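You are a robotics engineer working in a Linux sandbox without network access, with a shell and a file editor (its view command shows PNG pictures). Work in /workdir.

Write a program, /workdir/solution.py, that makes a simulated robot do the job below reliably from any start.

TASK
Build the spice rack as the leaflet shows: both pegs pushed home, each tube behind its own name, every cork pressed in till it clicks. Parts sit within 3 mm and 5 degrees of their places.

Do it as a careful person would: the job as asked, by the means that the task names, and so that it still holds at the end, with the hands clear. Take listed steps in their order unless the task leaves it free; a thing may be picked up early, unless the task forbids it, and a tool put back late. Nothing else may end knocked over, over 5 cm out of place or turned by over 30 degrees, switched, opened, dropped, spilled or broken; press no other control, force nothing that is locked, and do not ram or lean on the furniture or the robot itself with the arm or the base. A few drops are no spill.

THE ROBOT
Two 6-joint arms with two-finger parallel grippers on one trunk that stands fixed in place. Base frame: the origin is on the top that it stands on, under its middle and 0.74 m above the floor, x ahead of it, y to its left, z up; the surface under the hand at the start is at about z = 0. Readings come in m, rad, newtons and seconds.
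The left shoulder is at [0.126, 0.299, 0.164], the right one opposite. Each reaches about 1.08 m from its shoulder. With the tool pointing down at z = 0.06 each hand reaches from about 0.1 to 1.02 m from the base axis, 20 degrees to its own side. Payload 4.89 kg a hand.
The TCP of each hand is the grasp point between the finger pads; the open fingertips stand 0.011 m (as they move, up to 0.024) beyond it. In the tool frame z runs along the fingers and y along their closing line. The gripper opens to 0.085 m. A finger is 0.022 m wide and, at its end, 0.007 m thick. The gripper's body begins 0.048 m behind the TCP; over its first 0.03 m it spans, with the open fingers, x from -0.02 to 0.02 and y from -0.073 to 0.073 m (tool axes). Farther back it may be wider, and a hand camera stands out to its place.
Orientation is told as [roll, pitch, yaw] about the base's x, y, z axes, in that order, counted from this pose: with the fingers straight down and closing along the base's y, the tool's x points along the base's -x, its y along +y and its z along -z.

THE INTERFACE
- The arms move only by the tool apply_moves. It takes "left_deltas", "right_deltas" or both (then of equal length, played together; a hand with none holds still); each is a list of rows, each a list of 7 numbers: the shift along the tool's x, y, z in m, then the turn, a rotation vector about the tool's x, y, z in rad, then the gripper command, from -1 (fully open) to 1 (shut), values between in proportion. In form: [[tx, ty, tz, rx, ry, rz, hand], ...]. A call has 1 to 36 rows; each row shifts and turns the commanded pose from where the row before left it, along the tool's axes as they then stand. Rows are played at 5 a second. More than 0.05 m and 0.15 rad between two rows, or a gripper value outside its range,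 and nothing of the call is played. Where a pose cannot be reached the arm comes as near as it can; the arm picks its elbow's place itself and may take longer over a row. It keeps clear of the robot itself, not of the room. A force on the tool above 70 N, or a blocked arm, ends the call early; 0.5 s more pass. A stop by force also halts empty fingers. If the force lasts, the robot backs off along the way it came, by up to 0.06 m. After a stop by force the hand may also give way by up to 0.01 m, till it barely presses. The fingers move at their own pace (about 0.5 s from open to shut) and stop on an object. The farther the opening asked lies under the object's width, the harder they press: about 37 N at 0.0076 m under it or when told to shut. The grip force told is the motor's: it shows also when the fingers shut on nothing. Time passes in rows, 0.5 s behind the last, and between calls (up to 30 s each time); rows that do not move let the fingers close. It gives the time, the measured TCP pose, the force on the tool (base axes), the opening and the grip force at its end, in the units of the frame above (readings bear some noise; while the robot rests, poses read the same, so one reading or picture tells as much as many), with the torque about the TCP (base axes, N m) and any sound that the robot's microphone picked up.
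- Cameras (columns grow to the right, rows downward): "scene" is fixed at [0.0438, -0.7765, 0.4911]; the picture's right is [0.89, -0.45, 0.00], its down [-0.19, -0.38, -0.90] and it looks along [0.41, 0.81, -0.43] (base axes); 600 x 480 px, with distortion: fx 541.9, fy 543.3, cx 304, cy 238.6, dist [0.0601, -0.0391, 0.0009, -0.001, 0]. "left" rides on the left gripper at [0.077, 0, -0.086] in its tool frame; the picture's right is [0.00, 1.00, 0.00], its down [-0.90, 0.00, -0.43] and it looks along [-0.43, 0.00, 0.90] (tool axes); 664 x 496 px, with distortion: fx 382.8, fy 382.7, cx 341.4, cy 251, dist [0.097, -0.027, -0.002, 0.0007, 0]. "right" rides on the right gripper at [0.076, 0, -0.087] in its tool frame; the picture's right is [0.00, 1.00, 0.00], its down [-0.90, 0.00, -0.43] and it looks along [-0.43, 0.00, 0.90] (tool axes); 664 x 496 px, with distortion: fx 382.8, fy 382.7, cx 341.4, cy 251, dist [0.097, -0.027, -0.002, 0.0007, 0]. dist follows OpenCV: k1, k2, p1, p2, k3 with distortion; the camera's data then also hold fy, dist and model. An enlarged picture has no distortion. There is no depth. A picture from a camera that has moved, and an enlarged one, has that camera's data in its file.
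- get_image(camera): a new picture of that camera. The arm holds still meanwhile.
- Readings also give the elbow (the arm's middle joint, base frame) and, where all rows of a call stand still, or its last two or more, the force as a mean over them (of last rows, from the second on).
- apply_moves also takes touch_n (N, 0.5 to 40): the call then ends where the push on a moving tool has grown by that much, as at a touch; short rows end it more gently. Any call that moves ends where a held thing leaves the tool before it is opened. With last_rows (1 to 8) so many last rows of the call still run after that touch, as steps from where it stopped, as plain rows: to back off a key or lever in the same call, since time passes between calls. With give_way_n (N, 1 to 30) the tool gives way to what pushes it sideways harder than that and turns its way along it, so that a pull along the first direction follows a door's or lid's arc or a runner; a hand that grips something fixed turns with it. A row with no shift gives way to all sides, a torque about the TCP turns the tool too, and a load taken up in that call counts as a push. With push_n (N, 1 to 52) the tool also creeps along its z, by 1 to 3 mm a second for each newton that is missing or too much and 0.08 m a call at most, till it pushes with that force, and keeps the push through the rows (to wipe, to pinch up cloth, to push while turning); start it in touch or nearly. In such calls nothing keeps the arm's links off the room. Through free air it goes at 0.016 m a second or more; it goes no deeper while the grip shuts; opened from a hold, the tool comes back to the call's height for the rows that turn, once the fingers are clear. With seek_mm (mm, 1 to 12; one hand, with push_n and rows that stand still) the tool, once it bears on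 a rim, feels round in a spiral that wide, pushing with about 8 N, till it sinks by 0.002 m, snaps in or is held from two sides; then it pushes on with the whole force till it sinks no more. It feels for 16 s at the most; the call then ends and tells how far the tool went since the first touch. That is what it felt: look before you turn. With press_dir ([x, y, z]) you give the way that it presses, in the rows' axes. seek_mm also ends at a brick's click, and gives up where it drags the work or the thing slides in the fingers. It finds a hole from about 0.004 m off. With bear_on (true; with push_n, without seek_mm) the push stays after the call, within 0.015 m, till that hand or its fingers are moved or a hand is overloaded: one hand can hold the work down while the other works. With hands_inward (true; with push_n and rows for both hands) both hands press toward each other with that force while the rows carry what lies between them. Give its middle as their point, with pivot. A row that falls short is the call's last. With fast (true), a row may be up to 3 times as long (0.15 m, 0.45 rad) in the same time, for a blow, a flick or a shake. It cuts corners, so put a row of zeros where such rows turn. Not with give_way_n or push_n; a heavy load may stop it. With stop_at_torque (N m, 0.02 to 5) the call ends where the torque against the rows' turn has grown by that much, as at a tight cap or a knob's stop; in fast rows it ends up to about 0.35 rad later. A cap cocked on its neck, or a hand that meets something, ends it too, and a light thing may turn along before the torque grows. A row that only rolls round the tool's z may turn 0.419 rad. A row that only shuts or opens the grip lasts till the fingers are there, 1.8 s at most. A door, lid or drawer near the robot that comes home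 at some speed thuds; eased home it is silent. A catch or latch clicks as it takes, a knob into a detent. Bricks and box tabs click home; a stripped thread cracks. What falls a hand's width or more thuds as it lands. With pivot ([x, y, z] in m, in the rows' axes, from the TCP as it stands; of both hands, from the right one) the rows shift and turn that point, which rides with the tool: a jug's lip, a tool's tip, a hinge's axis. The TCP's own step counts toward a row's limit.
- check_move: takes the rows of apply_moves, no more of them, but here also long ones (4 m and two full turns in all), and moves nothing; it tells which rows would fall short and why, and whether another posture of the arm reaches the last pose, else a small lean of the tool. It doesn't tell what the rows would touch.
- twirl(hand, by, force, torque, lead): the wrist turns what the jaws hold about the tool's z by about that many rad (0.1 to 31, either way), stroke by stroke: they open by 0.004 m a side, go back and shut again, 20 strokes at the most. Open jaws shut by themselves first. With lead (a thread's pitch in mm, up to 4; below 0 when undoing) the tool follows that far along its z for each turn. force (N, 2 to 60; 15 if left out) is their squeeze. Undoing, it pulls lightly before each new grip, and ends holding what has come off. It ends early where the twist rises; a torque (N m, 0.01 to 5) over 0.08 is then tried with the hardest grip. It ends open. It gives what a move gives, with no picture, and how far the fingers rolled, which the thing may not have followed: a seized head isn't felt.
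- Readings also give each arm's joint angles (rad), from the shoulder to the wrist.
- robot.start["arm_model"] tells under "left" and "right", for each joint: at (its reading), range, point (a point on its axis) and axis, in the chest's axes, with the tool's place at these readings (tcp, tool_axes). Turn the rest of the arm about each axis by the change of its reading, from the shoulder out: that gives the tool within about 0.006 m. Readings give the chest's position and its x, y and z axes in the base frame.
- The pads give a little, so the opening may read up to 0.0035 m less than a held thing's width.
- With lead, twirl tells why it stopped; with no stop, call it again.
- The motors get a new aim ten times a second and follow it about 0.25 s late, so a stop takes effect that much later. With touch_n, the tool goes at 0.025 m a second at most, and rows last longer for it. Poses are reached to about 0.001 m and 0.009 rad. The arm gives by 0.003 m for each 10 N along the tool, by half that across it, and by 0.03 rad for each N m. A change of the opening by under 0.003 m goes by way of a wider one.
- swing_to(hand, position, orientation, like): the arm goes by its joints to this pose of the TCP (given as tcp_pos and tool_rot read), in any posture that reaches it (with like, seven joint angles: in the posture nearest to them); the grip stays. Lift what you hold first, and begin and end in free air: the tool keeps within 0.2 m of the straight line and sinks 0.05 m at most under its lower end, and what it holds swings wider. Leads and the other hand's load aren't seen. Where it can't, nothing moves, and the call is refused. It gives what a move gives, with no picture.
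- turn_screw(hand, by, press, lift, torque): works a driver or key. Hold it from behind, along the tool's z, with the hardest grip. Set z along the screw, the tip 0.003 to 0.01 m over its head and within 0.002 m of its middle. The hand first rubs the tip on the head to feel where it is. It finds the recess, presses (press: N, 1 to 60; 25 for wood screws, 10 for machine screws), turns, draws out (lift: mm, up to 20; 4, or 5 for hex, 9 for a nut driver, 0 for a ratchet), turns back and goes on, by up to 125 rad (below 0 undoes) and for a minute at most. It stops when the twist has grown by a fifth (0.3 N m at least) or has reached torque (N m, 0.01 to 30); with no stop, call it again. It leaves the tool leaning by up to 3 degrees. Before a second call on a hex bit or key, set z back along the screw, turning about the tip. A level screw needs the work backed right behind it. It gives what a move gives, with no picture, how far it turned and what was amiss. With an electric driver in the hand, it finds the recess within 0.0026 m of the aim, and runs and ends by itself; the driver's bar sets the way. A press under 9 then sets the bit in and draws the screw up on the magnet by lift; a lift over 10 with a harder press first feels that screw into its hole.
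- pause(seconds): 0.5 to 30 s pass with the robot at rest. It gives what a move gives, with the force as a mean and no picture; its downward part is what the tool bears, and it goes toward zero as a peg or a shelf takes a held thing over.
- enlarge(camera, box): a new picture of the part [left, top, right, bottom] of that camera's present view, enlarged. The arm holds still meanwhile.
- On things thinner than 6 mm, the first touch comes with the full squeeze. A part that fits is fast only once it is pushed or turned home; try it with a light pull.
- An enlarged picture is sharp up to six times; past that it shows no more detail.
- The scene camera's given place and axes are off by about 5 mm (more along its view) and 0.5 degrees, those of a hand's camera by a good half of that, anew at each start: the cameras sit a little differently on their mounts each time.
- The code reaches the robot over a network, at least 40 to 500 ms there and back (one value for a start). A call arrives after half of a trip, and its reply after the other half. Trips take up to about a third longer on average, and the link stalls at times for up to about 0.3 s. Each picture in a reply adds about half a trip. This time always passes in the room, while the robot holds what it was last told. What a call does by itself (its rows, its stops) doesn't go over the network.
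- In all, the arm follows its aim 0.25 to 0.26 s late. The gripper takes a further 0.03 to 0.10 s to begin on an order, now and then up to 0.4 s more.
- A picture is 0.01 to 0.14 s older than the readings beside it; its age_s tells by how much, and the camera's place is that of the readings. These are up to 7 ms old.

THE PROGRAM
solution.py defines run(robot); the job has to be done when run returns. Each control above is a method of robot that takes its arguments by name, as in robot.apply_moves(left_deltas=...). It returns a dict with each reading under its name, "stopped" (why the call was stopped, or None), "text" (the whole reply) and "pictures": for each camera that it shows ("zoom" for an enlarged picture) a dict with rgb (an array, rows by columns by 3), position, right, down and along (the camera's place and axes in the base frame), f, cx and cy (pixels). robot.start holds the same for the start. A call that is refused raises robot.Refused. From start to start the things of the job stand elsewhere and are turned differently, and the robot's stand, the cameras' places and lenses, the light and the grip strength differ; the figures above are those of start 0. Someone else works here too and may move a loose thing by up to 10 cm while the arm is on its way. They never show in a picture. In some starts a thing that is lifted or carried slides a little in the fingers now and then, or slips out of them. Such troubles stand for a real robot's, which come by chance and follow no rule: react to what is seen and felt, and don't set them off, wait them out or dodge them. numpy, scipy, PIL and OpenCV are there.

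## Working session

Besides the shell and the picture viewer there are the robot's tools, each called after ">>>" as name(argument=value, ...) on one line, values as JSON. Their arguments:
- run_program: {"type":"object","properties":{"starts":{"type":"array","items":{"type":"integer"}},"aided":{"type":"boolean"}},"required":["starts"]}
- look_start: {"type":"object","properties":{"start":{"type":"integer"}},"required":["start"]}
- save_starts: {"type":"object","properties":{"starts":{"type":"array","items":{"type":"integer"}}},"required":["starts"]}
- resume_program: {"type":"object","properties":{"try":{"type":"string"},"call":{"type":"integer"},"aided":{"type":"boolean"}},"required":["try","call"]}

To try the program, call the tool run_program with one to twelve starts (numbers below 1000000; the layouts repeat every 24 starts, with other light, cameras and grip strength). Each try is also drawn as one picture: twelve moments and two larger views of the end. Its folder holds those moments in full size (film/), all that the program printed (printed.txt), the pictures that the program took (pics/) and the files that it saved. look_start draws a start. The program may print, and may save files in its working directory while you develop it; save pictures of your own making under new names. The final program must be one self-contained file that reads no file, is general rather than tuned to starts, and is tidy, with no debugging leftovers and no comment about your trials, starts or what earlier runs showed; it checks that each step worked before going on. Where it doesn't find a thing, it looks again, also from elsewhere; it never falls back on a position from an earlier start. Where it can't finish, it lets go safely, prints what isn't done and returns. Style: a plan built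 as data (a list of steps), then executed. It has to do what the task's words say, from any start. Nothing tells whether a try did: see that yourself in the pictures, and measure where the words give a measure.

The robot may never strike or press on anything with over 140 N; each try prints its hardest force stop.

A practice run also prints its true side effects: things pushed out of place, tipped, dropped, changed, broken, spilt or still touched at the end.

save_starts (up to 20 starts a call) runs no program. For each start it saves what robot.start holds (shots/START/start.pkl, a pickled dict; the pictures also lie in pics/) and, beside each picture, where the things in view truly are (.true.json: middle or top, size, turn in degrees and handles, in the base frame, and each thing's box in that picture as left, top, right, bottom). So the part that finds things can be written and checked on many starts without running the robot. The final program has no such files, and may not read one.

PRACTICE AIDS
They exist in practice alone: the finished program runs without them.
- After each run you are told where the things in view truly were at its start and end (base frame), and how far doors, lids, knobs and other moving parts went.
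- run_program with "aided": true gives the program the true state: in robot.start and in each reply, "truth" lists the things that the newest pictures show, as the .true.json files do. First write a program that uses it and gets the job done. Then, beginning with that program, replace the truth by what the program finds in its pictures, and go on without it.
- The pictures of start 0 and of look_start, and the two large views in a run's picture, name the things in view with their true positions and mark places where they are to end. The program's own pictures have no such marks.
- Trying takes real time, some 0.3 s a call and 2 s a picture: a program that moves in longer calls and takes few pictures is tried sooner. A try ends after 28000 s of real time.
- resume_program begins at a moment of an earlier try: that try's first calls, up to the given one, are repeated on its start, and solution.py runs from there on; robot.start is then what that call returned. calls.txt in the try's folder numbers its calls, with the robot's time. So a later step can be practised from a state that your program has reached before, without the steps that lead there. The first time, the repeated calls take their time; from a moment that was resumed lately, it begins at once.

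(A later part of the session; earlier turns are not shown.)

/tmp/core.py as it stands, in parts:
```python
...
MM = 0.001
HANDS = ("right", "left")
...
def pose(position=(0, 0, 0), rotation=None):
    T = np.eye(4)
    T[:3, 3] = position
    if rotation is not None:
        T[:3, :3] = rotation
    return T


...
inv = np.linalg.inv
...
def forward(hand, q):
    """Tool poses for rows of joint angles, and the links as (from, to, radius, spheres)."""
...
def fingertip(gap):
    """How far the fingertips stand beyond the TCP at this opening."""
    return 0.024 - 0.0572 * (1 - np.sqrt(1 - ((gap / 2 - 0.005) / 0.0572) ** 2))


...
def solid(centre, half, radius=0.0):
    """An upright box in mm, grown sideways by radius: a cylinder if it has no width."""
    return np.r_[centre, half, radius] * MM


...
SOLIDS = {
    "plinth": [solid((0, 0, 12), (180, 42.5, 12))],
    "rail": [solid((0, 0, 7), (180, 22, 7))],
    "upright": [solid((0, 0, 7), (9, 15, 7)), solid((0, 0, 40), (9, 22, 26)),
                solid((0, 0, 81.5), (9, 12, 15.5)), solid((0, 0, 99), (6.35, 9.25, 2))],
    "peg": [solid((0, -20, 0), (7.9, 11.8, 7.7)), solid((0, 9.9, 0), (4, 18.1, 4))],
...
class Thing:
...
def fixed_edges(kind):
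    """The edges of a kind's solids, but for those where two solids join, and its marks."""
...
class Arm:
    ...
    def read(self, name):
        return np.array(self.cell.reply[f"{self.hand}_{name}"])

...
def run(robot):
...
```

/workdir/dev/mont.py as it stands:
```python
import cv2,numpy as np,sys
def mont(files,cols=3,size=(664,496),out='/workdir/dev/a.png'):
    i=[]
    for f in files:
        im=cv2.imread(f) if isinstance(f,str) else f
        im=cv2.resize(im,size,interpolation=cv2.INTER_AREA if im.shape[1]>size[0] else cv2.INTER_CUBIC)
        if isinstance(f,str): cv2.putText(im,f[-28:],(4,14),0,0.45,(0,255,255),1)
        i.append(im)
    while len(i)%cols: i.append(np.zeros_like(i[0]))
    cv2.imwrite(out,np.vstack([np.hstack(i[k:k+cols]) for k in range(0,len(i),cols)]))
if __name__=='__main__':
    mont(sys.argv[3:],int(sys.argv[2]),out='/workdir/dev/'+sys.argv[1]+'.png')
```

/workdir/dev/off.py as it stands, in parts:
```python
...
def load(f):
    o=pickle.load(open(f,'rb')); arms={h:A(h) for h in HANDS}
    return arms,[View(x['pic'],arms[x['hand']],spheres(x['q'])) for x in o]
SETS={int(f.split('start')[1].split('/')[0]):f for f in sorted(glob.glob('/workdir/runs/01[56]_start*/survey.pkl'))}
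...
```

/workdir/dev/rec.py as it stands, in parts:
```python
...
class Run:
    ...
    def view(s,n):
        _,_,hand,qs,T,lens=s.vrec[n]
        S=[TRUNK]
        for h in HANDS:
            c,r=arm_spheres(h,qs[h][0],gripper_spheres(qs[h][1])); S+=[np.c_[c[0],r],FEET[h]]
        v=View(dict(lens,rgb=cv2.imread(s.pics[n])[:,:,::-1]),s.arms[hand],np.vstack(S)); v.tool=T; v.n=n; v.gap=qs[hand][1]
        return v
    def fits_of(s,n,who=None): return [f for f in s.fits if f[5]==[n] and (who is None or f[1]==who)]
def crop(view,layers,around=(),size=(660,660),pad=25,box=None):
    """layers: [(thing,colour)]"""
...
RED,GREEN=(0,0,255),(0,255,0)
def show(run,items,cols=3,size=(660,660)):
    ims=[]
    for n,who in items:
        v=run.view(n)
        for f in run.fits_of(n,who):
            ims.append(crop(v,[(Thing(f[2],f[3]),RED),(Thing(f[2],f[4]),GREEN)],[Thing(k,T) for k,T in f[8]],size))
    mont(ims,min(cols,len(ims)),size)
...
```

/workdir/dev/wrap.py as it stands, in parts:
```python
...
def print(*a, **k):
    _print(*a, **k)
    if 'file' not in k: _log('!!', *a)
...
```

```bash
cd /workdir; for s in 0 1 2; do echo "--- $s"; grep -E "^==|HOLD|short|^!!|rail on|heard" runs/018_start$s/log.txt | grep -v "does not go home" | sed -E 's/ +/ /g; s/stopped in row.*asked[^h]*//' | cut -c1-110 | tr '\n' '|' | sed 's/|==/\n==/g'; echo; done
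```

```text
--- 0
== upright 1 call 37 t=88| HOLD upright v17 [ 0.2 0.6 0. 0. 0. -0. ]| short 0.1
== upright 2 call 55 t=143| HOLD upright v20 [ 0.2 -0.3 0. -0. -0. 0. ]| short 0.7
== rail call 74 t=186| HOLD rail v23 [ 0.4 -0.2 -0. 0. -0. 0. ]| short 0.3
== peg 1 call 92 t=222| HOLD peg v26 [-0.7 0.9 0. 0. -0. -0. ]| rail on plinth 0.52 0.80 [ 0.1 -0.4]| short 14.0
== peg 2 call 116 t=270| HOLD peg v30 [-0.4 0.6 -0. 0. -0. -0. ]| rail on plinth 0.57 0.82 [-0.5 -0.4]| short 13.2
== tube 1 call 140 t=316| HOLD tube v34 [-0.4 0.9 0. 0. -0. -0. ]| rail on plinth 0.63 0.84 [0.4 0.9]| short -0.3
== tube 2 call 159 t=364| HOLD tube v37 [ -0.7 -0.7 -0.5 -0. -16.1 -0. ]| rail on plinth 0.67 0.78 [0.5 0.5]| short 0.7
== tube 3 call 177 t=406| HOLD tube v40 [-0.8 1.3 -0. -0. 0. 0. ]| rail on plinth 0.69 0.84 [0.4 0.8]| short 6.4|!! tube 3: stopped 6 mm short of its seat| HOLD tube v41 [ 0.7 -0.6 0. -0. 0. -0. ]| rail on plinth 0.68 0.87 [0.6 0.6]| short 0.2
== tube 4 call 293 t=643| HOLD tube v58 [-0. -0.6 -0. -0. 0. -0. ]| rail on plinth 0.70 0.80 [-0. 0.4]| short 0.0
== tube 5 call 311 t=685| HOLD tube v61 [-0.5 -0.5 -0. 0. 0. 0. ]| rail on plinth 0.71 0.77 [0.1 0.4]| short 0.4
== tube 6 call 329 t=727| HOLD tube v64 [-0.7 -0.4 -0. -0. -0. 0. ]| rail on plinth 0.76 0.82 [0.1 0.5]| short 3.2
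== tube 7 call 372 t=814| HOLD tube v71 [-0.6 -0. 0. -0. -0. -0. ]| rail on plinth 0.76 0.80 [-0.4 0.2]| short -0.1
== cork 1 call 390 t=853| HOLD cork v74 [ -1.6 0.1 0.6 0. -159.6 0. ]| rail on plinth 0.71 0.74 [-0.2 -0.2]| short 0.8| call 411 t=895 left push_home F=[0.5 0.1 3.9] gap=0.0002 heard: snap
== cork 2 call 414 t=898| HOLD cork v78 [ -1.9 -0.3 1.6 0. -172.7 0. ]| rail on plinth 0.81 0.72 [ 0. -0.5]| short -0.4| call 435 t=942 left push_home F=[-0.2 -0.3 5.9] gap=0.0 heard: snap
== cork 3 call 438 t=945| HOLD cork v82 [ -2.4 -0.5 3. 0. -142.3 -0. ]| rail on plinth 0.82 0.79 [-0.5 -0.7]| short -1.4| call 459 t=988 left push_home F=[0.4 0.2 3.3] gap=0.0001 heard: snap
== cork 4 call 462 t=991| HOLD cork v86 [ -1.6 -0.5 2.2 -0. -157.1 0. ]| rail on plinth 0.84 0.77 [-0.5 -0.3]| short -0.8
== cork 5 call 486 t=1037| HOLD cork v90 [ -1.3 -0.4 1.2 -0. -183.5 0. ]| rail on plinth 0.86 0.76 [-0.5 -0.3]| short 0.2
== cork 6 call 510 t=1082| HOLD cork v94 [ -4. -0.7 3.9 -0. -100. -0. ]| rail on plinth 0.74 0.70 [-1.1 -0.1]| short 6.8| call 531 t=1124 left push_home F=[-0.6 -0.4 5.7] gap=0.0 heard: snap
== cork 7 call 534 t=1127| HOLD cork v98 [ -0.6 -0.7 2.6 0. -62.9 0. ]| rail on plinth 0.69 0.70 [-0.5 0.8]| short -1.3| call 555 t=1170 left push_home F=[1.2 0.9 5.1] gap=0.0001 heard: snap|!! The rack is built.|
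--- 1
== upright 1 call 37 t=80| HOLD upright v17 [-1.7 0.5 -0. 0. -0. -0. ]| short 0.1
== upright 2 call 55 t=135| HOLD upright v20 [ 0.6 0.3 0. 0. 0. -0. ]| short -0.1
== rail call 74 t=175| HOLD rail v23 [-0.5 0.5 0. 0. 0. -0. ]| short 0.0
== peg 1 call 92 t=208| HOLD peg v26 [ 0.3 -0.6 -0. 0. -0. 0. ]| rail on plinth 0.61 0.79 [ 0.5 -0.5]| short 13.4
== peg 2 call 116 t=252| HOLD peg v30 [ 0. -0.5 0. 0. 0. 0. ]| rail on plinth 0.60 0.81 [0.4 0.6]| short 32.4|!! peg 2: stopped 32 mm short of its seat| HOLD peg v31 [-0.3 -0.4 -0. -0. -0. -0. ]| rail on plinth 0.62 0.83 [0.3 0.6]| short 14.5
== tube 1 call 150 t=314| HOLD tube v35 [ 0.1 0.8 0. 0. 0. -0. ]| rail on plinth 0.66 0.74 [0.1 1. ]| short 6.8|!! tube 1: stopped 7 mm short of its seat| HOLD tube v36 [ 0.6 1. -0. -0. 0. 0. ]| rail on plinth 0.63 0.79 [-1. 1.1]| short -0.1
== tube 2 call 179 t=383| HOLD tube v39 [-3.2 0.5 5.7 0. 12.3 0. ]| rail on plinth 0.76 0.77 [-0.5 1.2]| short 4.4
== tube 3 call 310 t=626| HOLD tube v59 [0.5 0.6 0. 0. 0. 0. ]| rail on plinth 0.73 0.79 [1.1 1.1]| short 5.6|!! tube 3: stopped 6 mm short of its seat| HOLD tube v60 [ 0.5 0.9 0. -0. 0. -0. ]| rail on plinth 0.72 0.80 [0.6 1.3]| short 0.2
== tube 4 call 338 t=686| HOLD tube v63 [ 0.3 0.7 0. -0. 0. 0. ]| rail on plinth 0.74 0.80 [0.3 0.9]| short 4.7
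== tube 5 call 362 t=735| HOLD tube v67 [-2.8 0.6 5.7 0. 12.8 0. ]| rail on plinth 0.76 0.83 [-0.4 1. ]| short -0.7
== tube 6 call 380 t=773| HOLD tube v70 [ 0.4 0.7 -0. -0. 0. -0. ]| rail on plinth 0.69 0.82 [-0.2 1.3]| short 6.1|!! tube 6: stopped 6 mm short of its seat| HOLD tube v71 [ 0.7 0.9 0. 0. 0. -0. ]| rail on plinth 0.68 0.85 [-0.4 1.3]| short -0.1
== tube 7 call 414 t=845| HOLD tube v75 [-2.8 0.5 5.1 -0. 16.1 0. ]| rail on plinth 0.78 0.77 [0.2 0.2]| short -2.1
== cork 1 call 432 t=882| HOLD cork v78 [-3.1 0.2 -0. -0. -0. 0. ]| rail on plinth 0.80 0.76 [-0.7 0.4]| call 447 t=910 left lead_in F=[-0.2 0.1 0. ] gap=0.0267 heard: snap| short -0.6
== cork 2 call 450 t=913|!! cork 2: the fingers did not shut on the cork| HOLD cork v85 [ -3.9 0.2 3.7 0. -70.1 -0. ]| rail on plinth 0.67 0.79 [-0.7 0.2]| call 479 t=974 right lead_in F=[-0.9 -0.7 13.9] gap=0.027 heard: snap| short 4.7
== cork 3 call 482 t=977| HOLD cork v88 [ -4.7 0.3 3.9 0. -72. -0. ]| rail on plinth 0.66 0.82 [-0.8 -0.1]| short 3.6| call 503 t=1017 right push_home F=[ 0.6 -0.6 4.2] gap=0.0002 heard: snap
== cork 4 call 506 t=1020| HOLD cork v92 [ -4. 0.2 3.2 -0. -67.2 -0. ]| rail on plinth 0.75 0.80 [-0. -0.2]| short -1.2| call 527 t=1059 right push_home F=[-0.2 0.3 3.1] gap=0.0 heard: snap
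== cork 5 call 530 t=1062| HOLD cork v96 [-3.8 0.8 3.8 -0. 54.3 -0. ]| rail on plinth 0.87 0.76 [-0.3 -0.2]| short -1.9| call 552 t=1107 left push_home F=[-0.4 0.3 6.4] gap=0.0001 heard: snap
== cork 6 call 555 t=1110| HOLD cork v100 [ -2.5 1.4 0.1 -0. -179.8 -0. ]| rail on plinth 0.86 0.77 [-0.7 -0.1]| short -0.2| call 575 t=1148 left push_home F=[-0.2 0.3 3.5] gap=0.0001 heard: snap
== cork 7 call 578 t=1151|!! cork 7: the left arm fell short of a pose|!! cork 7: the left arm fell short of a pose| short 13.9|!! cork 7: the cork is not where it was|!! cork 7: the cork is not where it was|!! cork 7: the cork is not where it was|!! cork 7: the cork is not where it was|!! Not done: tube 2, cork 7|
--- 2
== upright 1 call 37 t=74| HOLD upright v17 [ 0.2 1.4 0. -0. 0. 0. ]| short 0.4
== upright 2 call 55 t=126| HOLD upright v20 [-1.5 1.6 0. -0. 0. 0. ]| short 0.1
== rail call 73 t=155| HOLD rail v23 [-0. 0.2 -0. 0. 0. 0. ]| short 0.4
== peg 1 call 91 t=186| HOLD peg v26 [ -1.9 -1.2 2.7 0. -32.2 0. ]| rail on plinth 0.64 0.82 [0. 0.1]| short 17.2
== peg 2 call 115 t=229| HOLD peg v30 [-1.3 -1.2 1.1 -0. 7.8 -0. ]| rail on plinth 0.67 0.78 [ 0.3 -0.2]| short 15.3
== tube 1 call 139 t=270| HOLD tube v34 [-0.4 1. 8.9 0. -7.1 -0. ]| rail on plinth 0.60 0.74 [-0.1 0.3]| short -0.3
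== tube 2 call 157 t=305| HOLD tube v37 [-0.3 0.9 -0. -0. 0. 0. ]| rail on plinth 0.73 0.77 [-0.2 -0.3]| short 0.0
== tube 3 call 175 t=339| HOLD tube v40 [-0.1 0.6 -0. -0. 0. -0. ]| rail on plinth 0.48 0.82 [0.3 4.6]| short -0.1
== tube 4 call 306 t=565| HOLD tube v60 [-0.3 1.2 0. -0. -0. 0. ]| rail on plinth 0.74 0.80 [0.1 0.3]| short -0.1
== tube 5 call 324 t=600| HOLD tube v63 [ 0.3 1.1 -2.6 -0. -14.6 -0. ]| rail on plinth 0.75 0.77 [-0.3 0.6]| short 2.7
== tube 6 call 455 t=828| HOLD tube v83 [ -0.5 0.7 -0.6 -0. -14.8 0. ]| rail on plinth 0.57 0.79 [-0.3 0.3]| short 0.7
== tube 7 call 473 t=861| HOLD tube v86 [-0.3 0.8 -0. 0. -0. 0. ]| rail on plinth 0.63 0.78 [0.2 0.1]| short 0.2
== cork 1 call 491 t=896| HOLD cork v89 [ -3.8 1. 3.5 0. -54.7 -0. ]| rail on plinth 0.77 0.79 [-0.5 -0.1]| short 5.6| call 512 t=934 left push_home F=[-1. 0.2 3.4] gap=0.0001 heard: snap
== cork 2 call 515 t=937| HOLD cork v93 [ -2.5 1.3 2.3 0. -165.2 -0. ]| rail on plinth 0.83 0.77 [0.2 0.2]| short -0.9| call 536 t=973 left push_home F=[-0.4 0.7 8.8] gap=0.0001 heard: snap
== cork 3 call 539 t=976| HOLD cork v97 [ -2.9 1.1 2.8 0. -129.7 0. ]| rail on plinth 0.78 0.80 [-0.5 -0.5]| short -0.9| call 560 t=1013 left push_home F=[-0.3 0. 3.4] gap=0.0002 heard: snap
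== cork 4 call 563 t=1016| HOLD cork v101 [ -2.3 0.4 2.9 0. -145.7 0. ]| rail on plinth 0.77 0.80 [-0.1 -0.2]| short -1.6| call 585 t=1061 right push_home F=[ 0.3 -0.7 4.6] gap=0.0001 heard: snap
== cork 5 call 588 t=1064| HOLD cork v105 [ -2.8 0.5 2.5 -0. -145.3 -0. ]| rail on plinth 0.78 0.78 [-0.1 -0.2]| short -1.6| call 609 t=1102 right push_home F=[ 0.1 -0.2 5.4] gap=0.0001 heard: snap
== cork 6 call 612 t=1105| HOLD cork v109 [ -2. 0.6 2.5 -0. -127.1 0. ]| rail on plinth 0.77 0.80 [ 0.2 -0.1]| short -0.7| call 633 t=1144 right push_home F=[-0.3 0. 5.2] gap=0.0 heard: snap
== cork 7 call 636 t=1147| HOLD cork v113 [ -4.4 1. 4.4 0. -127.3 0. ]| rail on plinth 0.70 0.75 [-0.3 0.1]| short 3.4| call 659 t=1195 left push_home F=[ 0. -1.1 4.3] gap=0.0001 heard: snap|!! Not done: tube 3, tube 5|
```

View /workdir/runs/018_start1/film.png

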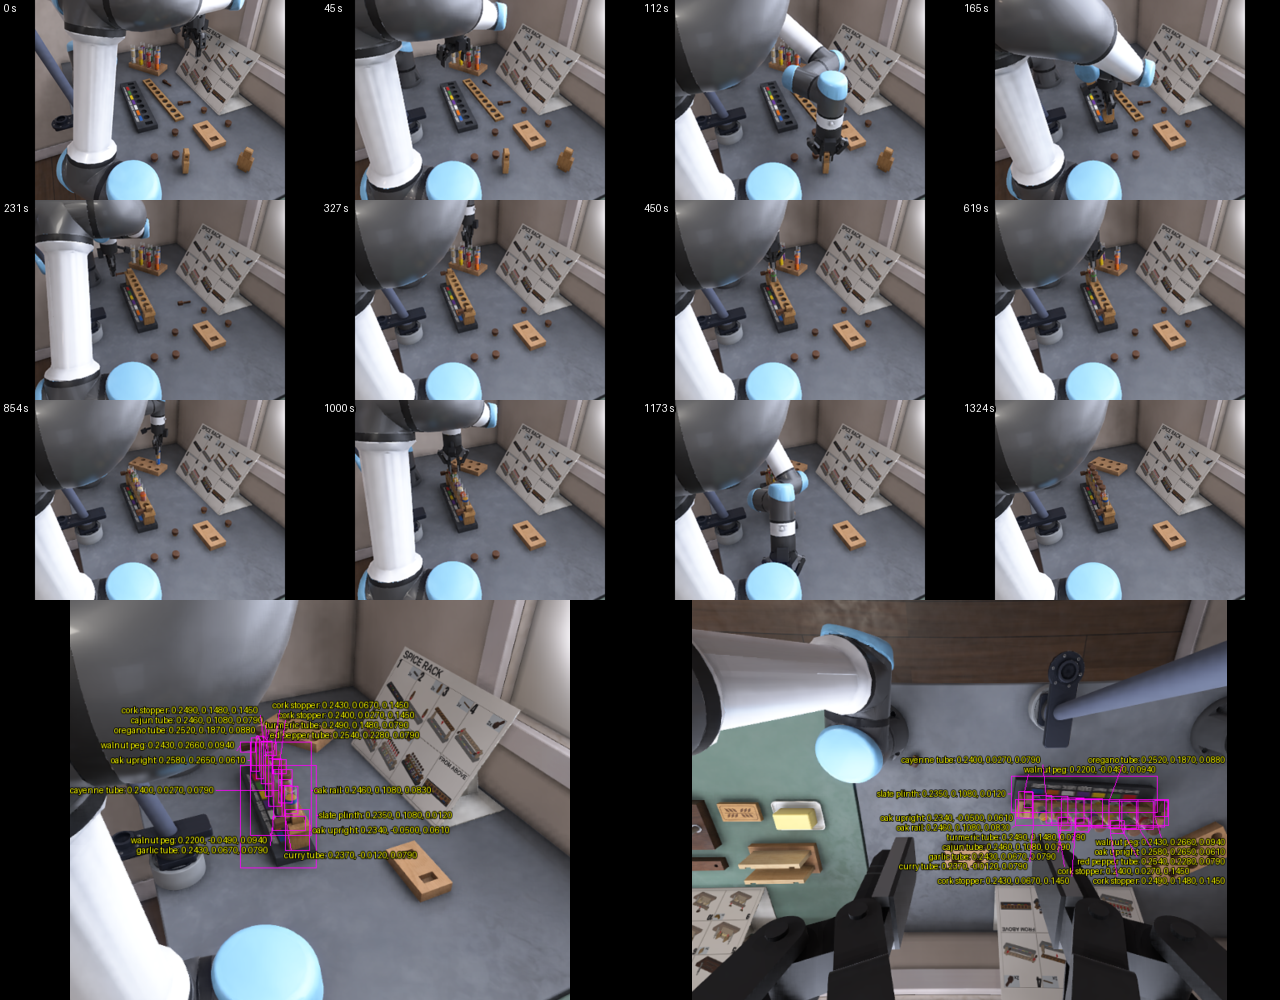

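```bash
cd /workdir; cat >> dev/rec.py <<'EOF'
EOF
python3 - <<'EOF'
p='/workdir/dev/rec.py'; s=open(p).read()
s=s.replace('''        for f in run.fits_of(n,who):
''','''        fs=run.fits_of(n,who); groups={}
        for f in fs: groups.setdefault((f[1],f[2]),[]).append(f)
        for g in groups.values():
            f=list(max(g,key=lambda f:f[9])); f[3]=g[0][3]
''')
open(p,'w').write(s)
EOF
sed -n '/== tube 3/,/pushed/p' runs/018_start2/log.txt | cut -c1-150; sed -n '/== cork 1/,/== cork 2/p' runs/018_start2/log.txt | cut -c1-150
cat > /tmp/t9.py <<'EOF'
import sys; sys.path.insert(0,'/workdir/dev')
from rec import *
def tile(run,n,who,size=(660,660)):
    v=run.view(n); g=run.fits_of(n,who); f=max(g,key=lambda f:f[9])
    return crop(v,[(Thing(f[2],g[0][3]),RED),(Thing(f[2],f[4]),GREEN)],[Thing(k,T) for k,T in f[8]],size)
if __name__=='__main__':
    ims=[]
    for a in sys.argv[1:]:
        r,n,who=a.split(':'); ims.append(tile(Run(r),int(n),who))
    mont(ims,min(3,len(ims)),(660,660))
EOF
cp /tmp/t9.py dev/tiles.py; python3 dev/tiles.py 018_start1:39:measure_hold 018_start2:37:measure_hold 018_start2:41:stands_out 018_start2:89:measure_hold 018_start1:78:measure_hold 018_start2:89:measure_seat
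```

```text
== tube 3 call 175 t=339
pick tube tube 3 at [413.2 309.2  73. ] left cost 0.3 lean 0 call 175
   fit pick tube v[39] s=0.75 d=[0.2 0.4 0.  0.  0.  0. ]
   call 179 t=348 left pick F=[ 0.1 -0.7  0. ] gap=0.0411
   call 181 t=351 left pick F=[0.3 0.  0. ] gap=0.0246
   fit measure_hold tube v[40] s=0.74 d=[-0.1  0.6  0.   0.   0.   0. ]
   fit measure_hold tube v[40] s=0.76 d=[  0.6   0.6  -1.7   0.  -13.7   0. ]
   fit measure_hold tube v[40] s=0.79 d=[  0.1   0.5  -8.6   0.  -14.8   0. ]
   fit measure_hold tube v[40] s=0.59 d=[  2.1   0.1  -5.9   0.  -95.3  -0. ]
   fit measure_hold tube v[40] s=0.60 d=[ 3.6  0.4 -0.9 -0.  57.1  0. ]
   fit measure_hold tube v[40] s=0.58 d=[ 2.9  0.3 -0.5 -0.  31.4 -0. ]
   fit measure_hold tube v[40] s=0.58 d=[ 2.8  0.3 -8.3 -0.  32.3 -0. ]
   HOLD tube v40 [-0.1  0.6 -0.  -0.   0.  -0. ]
   rail on plinth 0.48 0.82 [0.3 4.6]
   fit follow_rack rail v[40] s=0.82 d=[-0.2  0.1 -0.   0.   0.   0.9]
   call 185 t=360 left lead_in F=[-0.1  0.2 -0.1] gap=0.0246
   call 190 t=371 left lead_in F=[ 0.3 -0.4  0.2] gap=0.0246 stopped in row 33 (left hand): the force on the tool changed by as much as was asked; the
   short -0.1
   fit follow_rack rail v[41] s=0.83 d=[-0.2  0.1  0.   0.  -0.   0.7]
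   fit stands_out tube v[41] s=0.77 d=[ 0.9  0.1 -3.2  0.4 -6.3 -0. ]
   fit stands_out tube v[41] s=0.77 d=[  0.7   0.1   3.7   0.4 -11.9  -0. ]
   out 3.3
   call 195 t=379 left push_home F=[ 0.3 -0.4  0. ] gap=0.0
   call 196 t=382 left push_home F=[ 0.5 -0.2  3.7] gap=0.0
   pushed True
== cork 1 call 491 t=896
pick cork  at [ 462.5 -174.4   12.2] left cost 0.2 lean 0 call 491
   fit pick cork v[88] s=0.67 d=[0.4 1.9 0.  0.  0.  0. ]
   call 495 t=905 left pick F=[-0.7 -0.6  0. ] gap=0.042
   call 497 t=908 left pick F=[-0.4  0.9  0. ] gap=0.0274
   fit measure_hold cork v[89] s=0.42 d=[-1.   0.3  0.   0.   0.   0. ]
   fit measure_hold cork v[89] s=0.45 d=[  3.8   0.8  -4.4  -0.  174.2   0. ]
   fit measure_hold cork v[89] s=0.58 d=[ -3.8   1.   -4.5   0.  -54.7   0. ]
   HOLD cork v89 [ -3.8   1.    3.5   0.  -54.7  -0. ]
   rail on plinth 0.77 0.79 [-0.5 -0.1]
   fit follow_rack rail v[89] s=0.79 d=[ 0.1  0.1  0.   0.   0.  -2.3]
   fit measure_seat tube v[89] s=0.71 d=[ 0.4 -0.1  0.   0.4 -8.9  0. ]
   call 501 t=916 left lead_in F=[-0.5 -0.2  0.6] gap=0.0274
   call 506 t=922 left lead_in F=[0.3 0.3 1. ] gap=0.0271 stopped in row 7 (left hand): the force on the tool changed by as much as was asked; the com
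   short 5.6
   fit follow_rack rail v[90] s=0.79 d=[ 0.3 -0.4  0.  -0.2 -0.   3.9]
   fit stands_out cork v[90] s=0.31 d=[-1.  -0.8  2.  -7.1 -2.3 -0.3]
   fit stands_out cork v[90] s=0.55 d=[ -0.2  -1.5  -4.  -19.9   3.7  -0.8]
   out 11.0
   call 511 t=931 left push_home F=[-0.1  0.   0.1] gap=0.0001
   call 512 t=934 left push_home F=[-1.   0.2  3.4] gap=0.0001 heard: snap
   pushed True
   fit follow_rack rail v[91] s=0.77 d=[-0.8 -0.4  0.  -0.  -0.  -3. ]
   fit stands_out cork v[91] s=0.71 d=[ 0.4 -0.4 -1.4  0.3  4.4 -0. ]
   fit stands_out cork v[91] s=0.71 d=[ 0.4 -0.4  5.6  3.3  5.6 -0. ]
   out 1.4
== cork 2 call 515 t=937
```

View /workdir/dev/a.png

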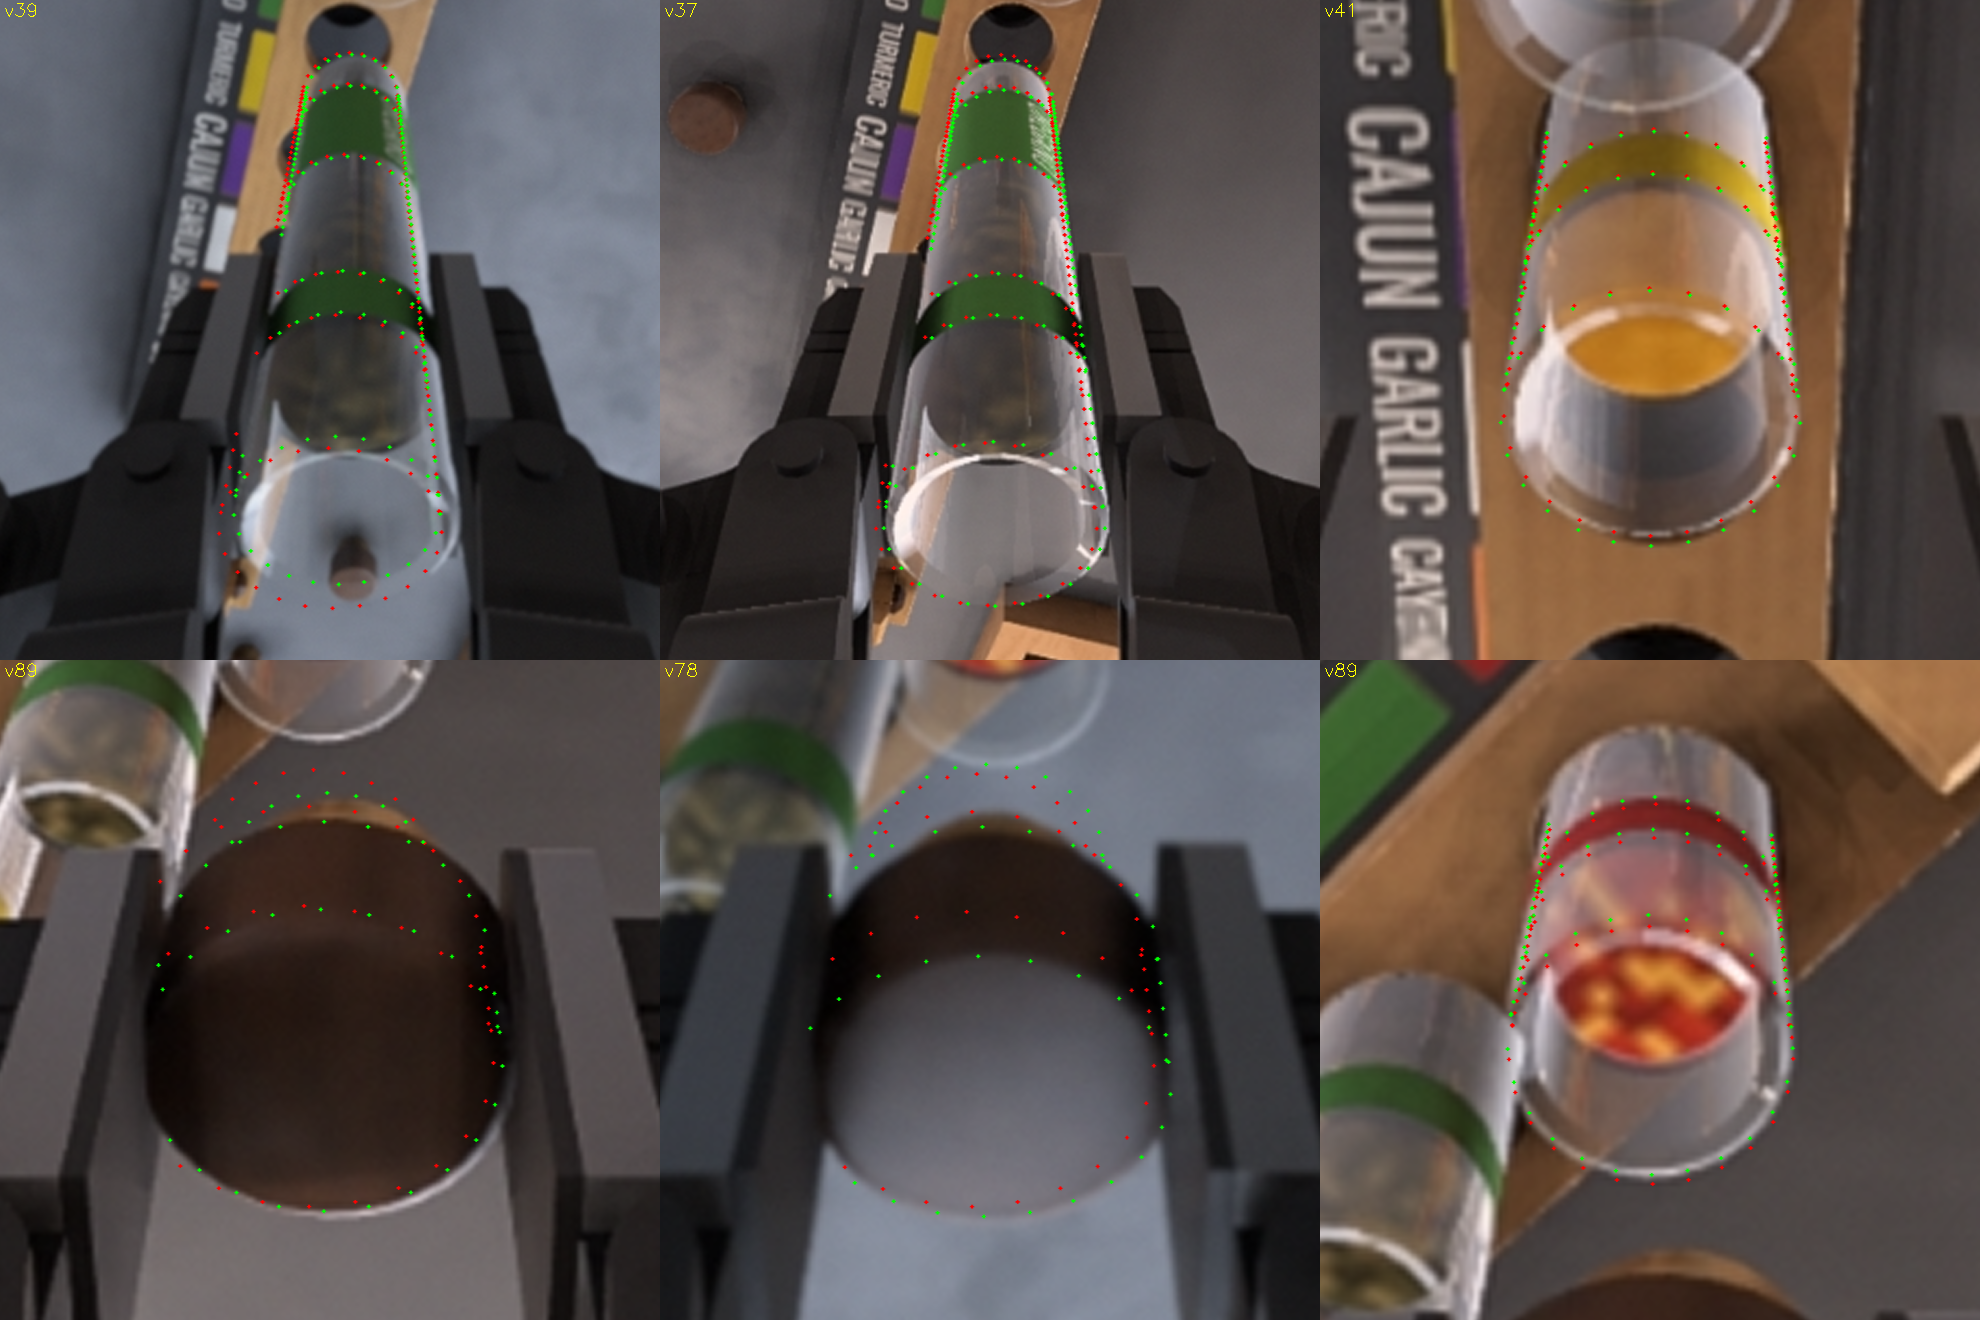

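```bash
cd /workdir; cat > /tmp/t10.py <<'EOF'
import sys; sys.path.insert(0,'/workdir/dev')
from rec import *
ims=[]
def pads(gap):
    h,t=gap/2/MM,fingertip(gap)/MM
    return [solid((0,s*(h+3.5),t-18.5),(11,3.5,18.5)) for s in (-1,1)]
for name,n in (('018_start1',0),('018_start1',8),('018_start2',1)):
    r=Run(name); v=r.view(n); v.robot_depth[:]=9; print(v.gap,v.arm.hand,v.arm.mount*1e3)
    SOLIDS['pads']=pads(v.gap); fixed_edges.cache_clear()
    ims+=[crop(v,[(Thing('pads',v.tool),GREEN)],box=b) for b in ((100,290,260,450),(425,290,585,450))]
mont(ims[::2]+ims[1::2],3,(660,660))
EOF
python3 /tmp/t10.py
```

```text
0.0851 left [ 2.43 -2.44  5.4  -3.41  2.14  0.82]
0.0853 right [-2.9   0.66 -3.56  2.58  0.69  2.1 ]
0.0852 left [ 2.26 -1.52  1.64  0.61 -2.34  0.8 ]
```

View /workdir/dev/a.png

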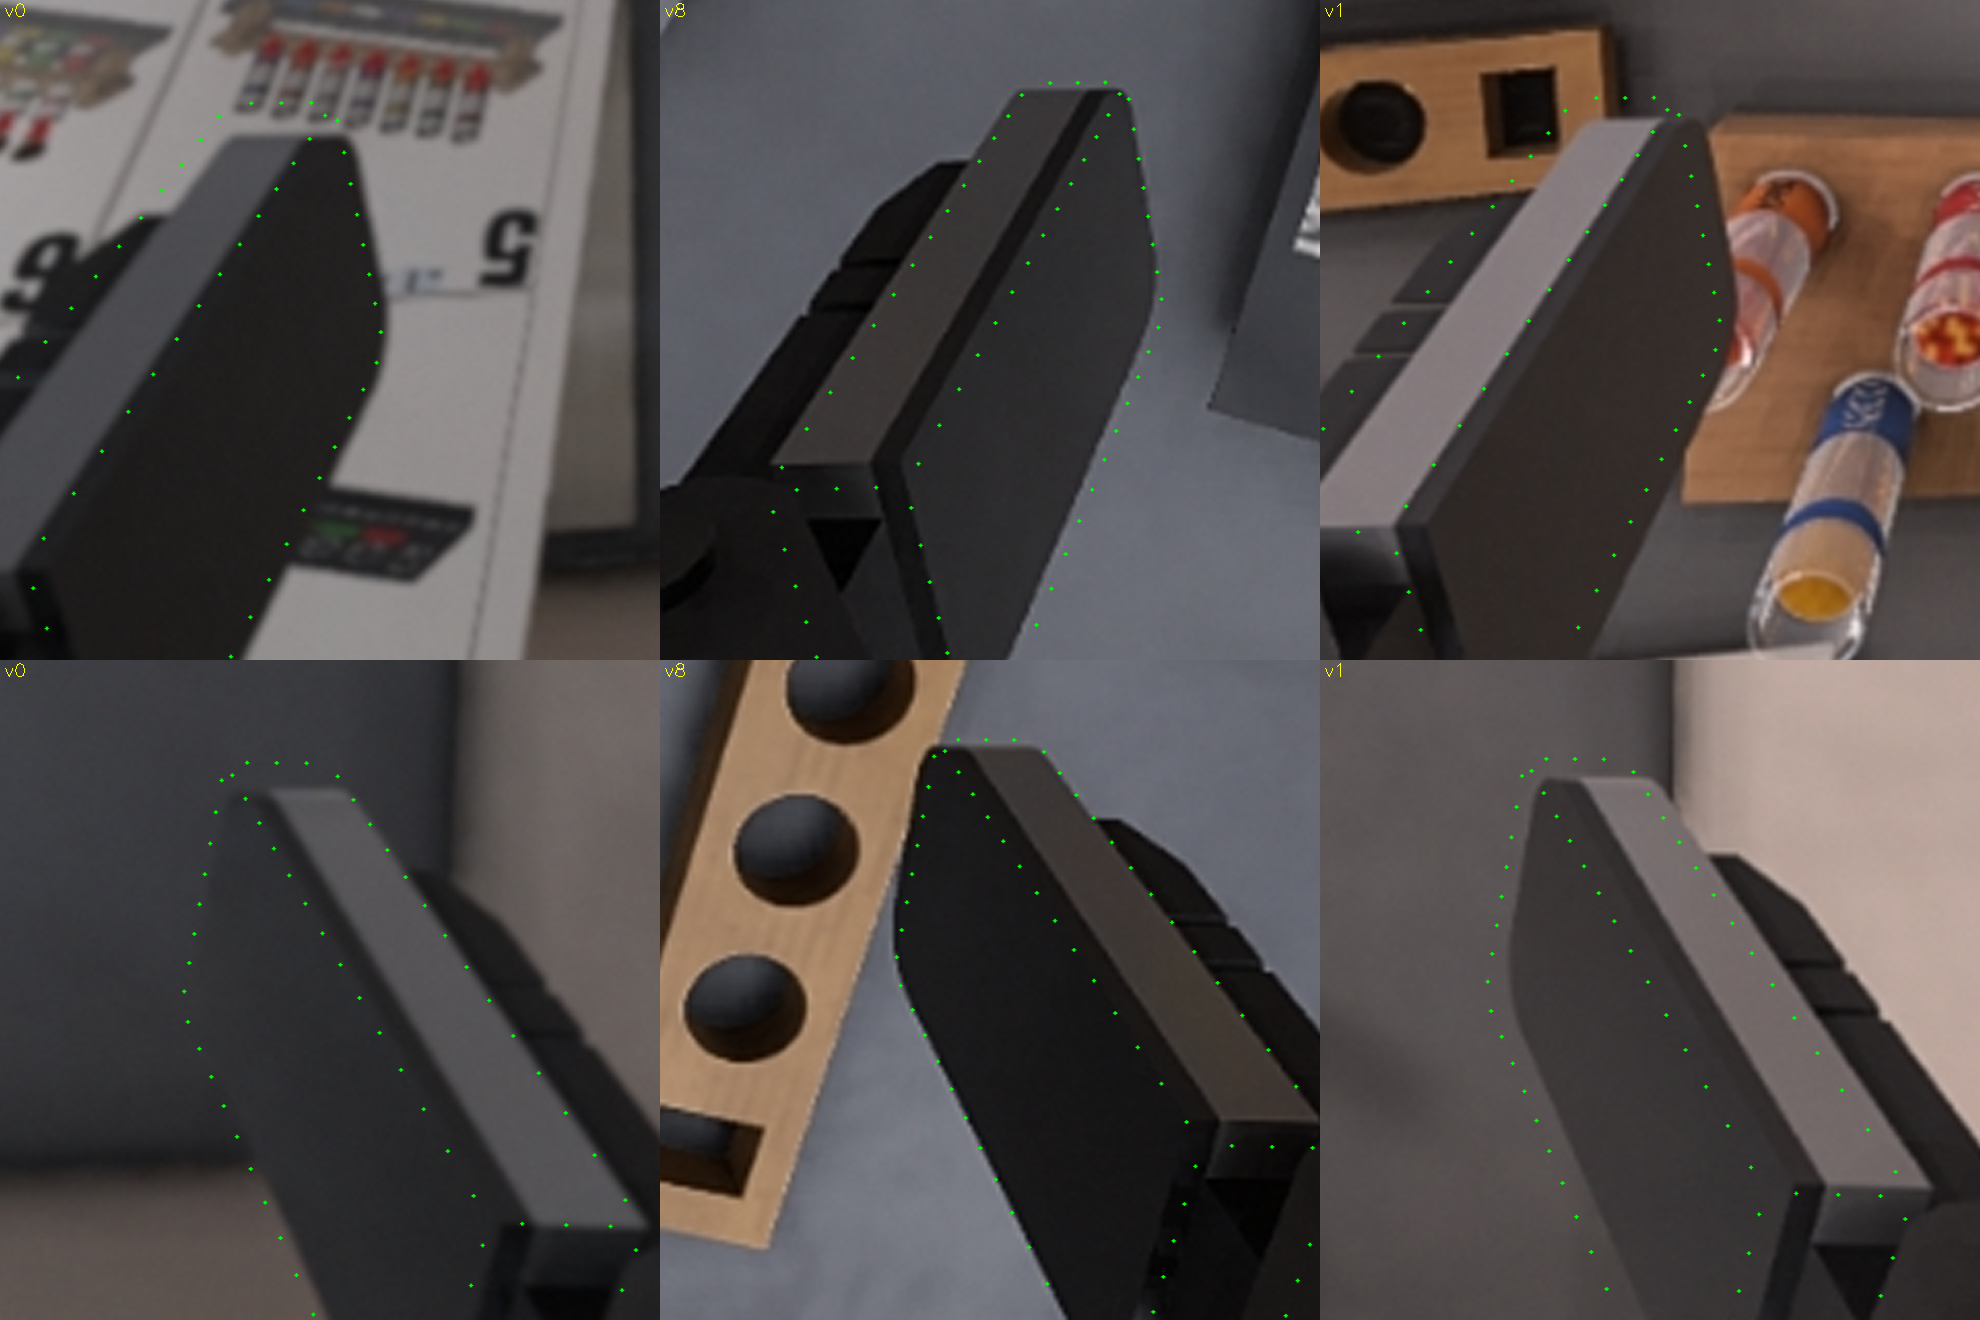

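```bash
cd /workdir; cat > /tmp/t11.py <<'EOF'
import sys; sys.path.insert(0,'/workdir/dev')
from off import *
MO=pickle.load(open('/workdir/dev/mounts.pkl','rb')); print(type(MO), list(MO.items())[:2] if isinstance(MO,dict) else MO[:2])
out=[]
for s,f in SETS.items():
    o=pickle.load(open(f,'rb'))
    for h in HANDS:
        xs=[x for x in o if x['hand']==h]
        tool=forward(h,xs[0]['q'][h])[0][0]; p=xs[0]['pic']
        G=inv(tool)@pose(p['position'],np.c_[p['right'],p['down'],p['along']])
        pic=dict(p,rgb=np.mean([x['pic']['rgb'] for x in xs],axis=0).astype(np.float32),position=G[:3,3],right=G[:3,0],down=G[:3,1],along=G[:3,2])
        out.append((s,h,pic))
        if s<2: print(s,h,len(xs),G[:3,3]*1e3,p['f'],p['cx'],p['cy'])
pickle.dump(out,open('/tmp/means.pkl','wb'))
mont([o[2]['rgb'][250:,60:620,::-1].astype(np.uint8) for o in out[:36:3]],3,(560,246))
EOF
python3 /tmp/t11.py
```

```text
<class 'dict'> [(0, {'right': array([-0., -0.,  0.,  0., -0.,  0.]), 'left': array([-0.,  0., -0., -0.,  0.,  0.])}), (1, {'right': array([-0.,  0., -0.,  0.,  0., -0.]), 'left': array([ 0.  , -0.  ,  0.01, -0.  ,  0.  ,  0.  ])})]
0 right 8 [ 76.11  -0.75 -85.88] 382.8 341.4 251.0
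0 left 8 [ 78.57   0.88 -86.76] 382.8 341.4 251.0
1 right 8 [ 77.05   0.88 -86.25] 382.8 341.4 251.0
1 left 8 [ 75.86   0.63 -88.15] 382.8 341.4 251.0
```

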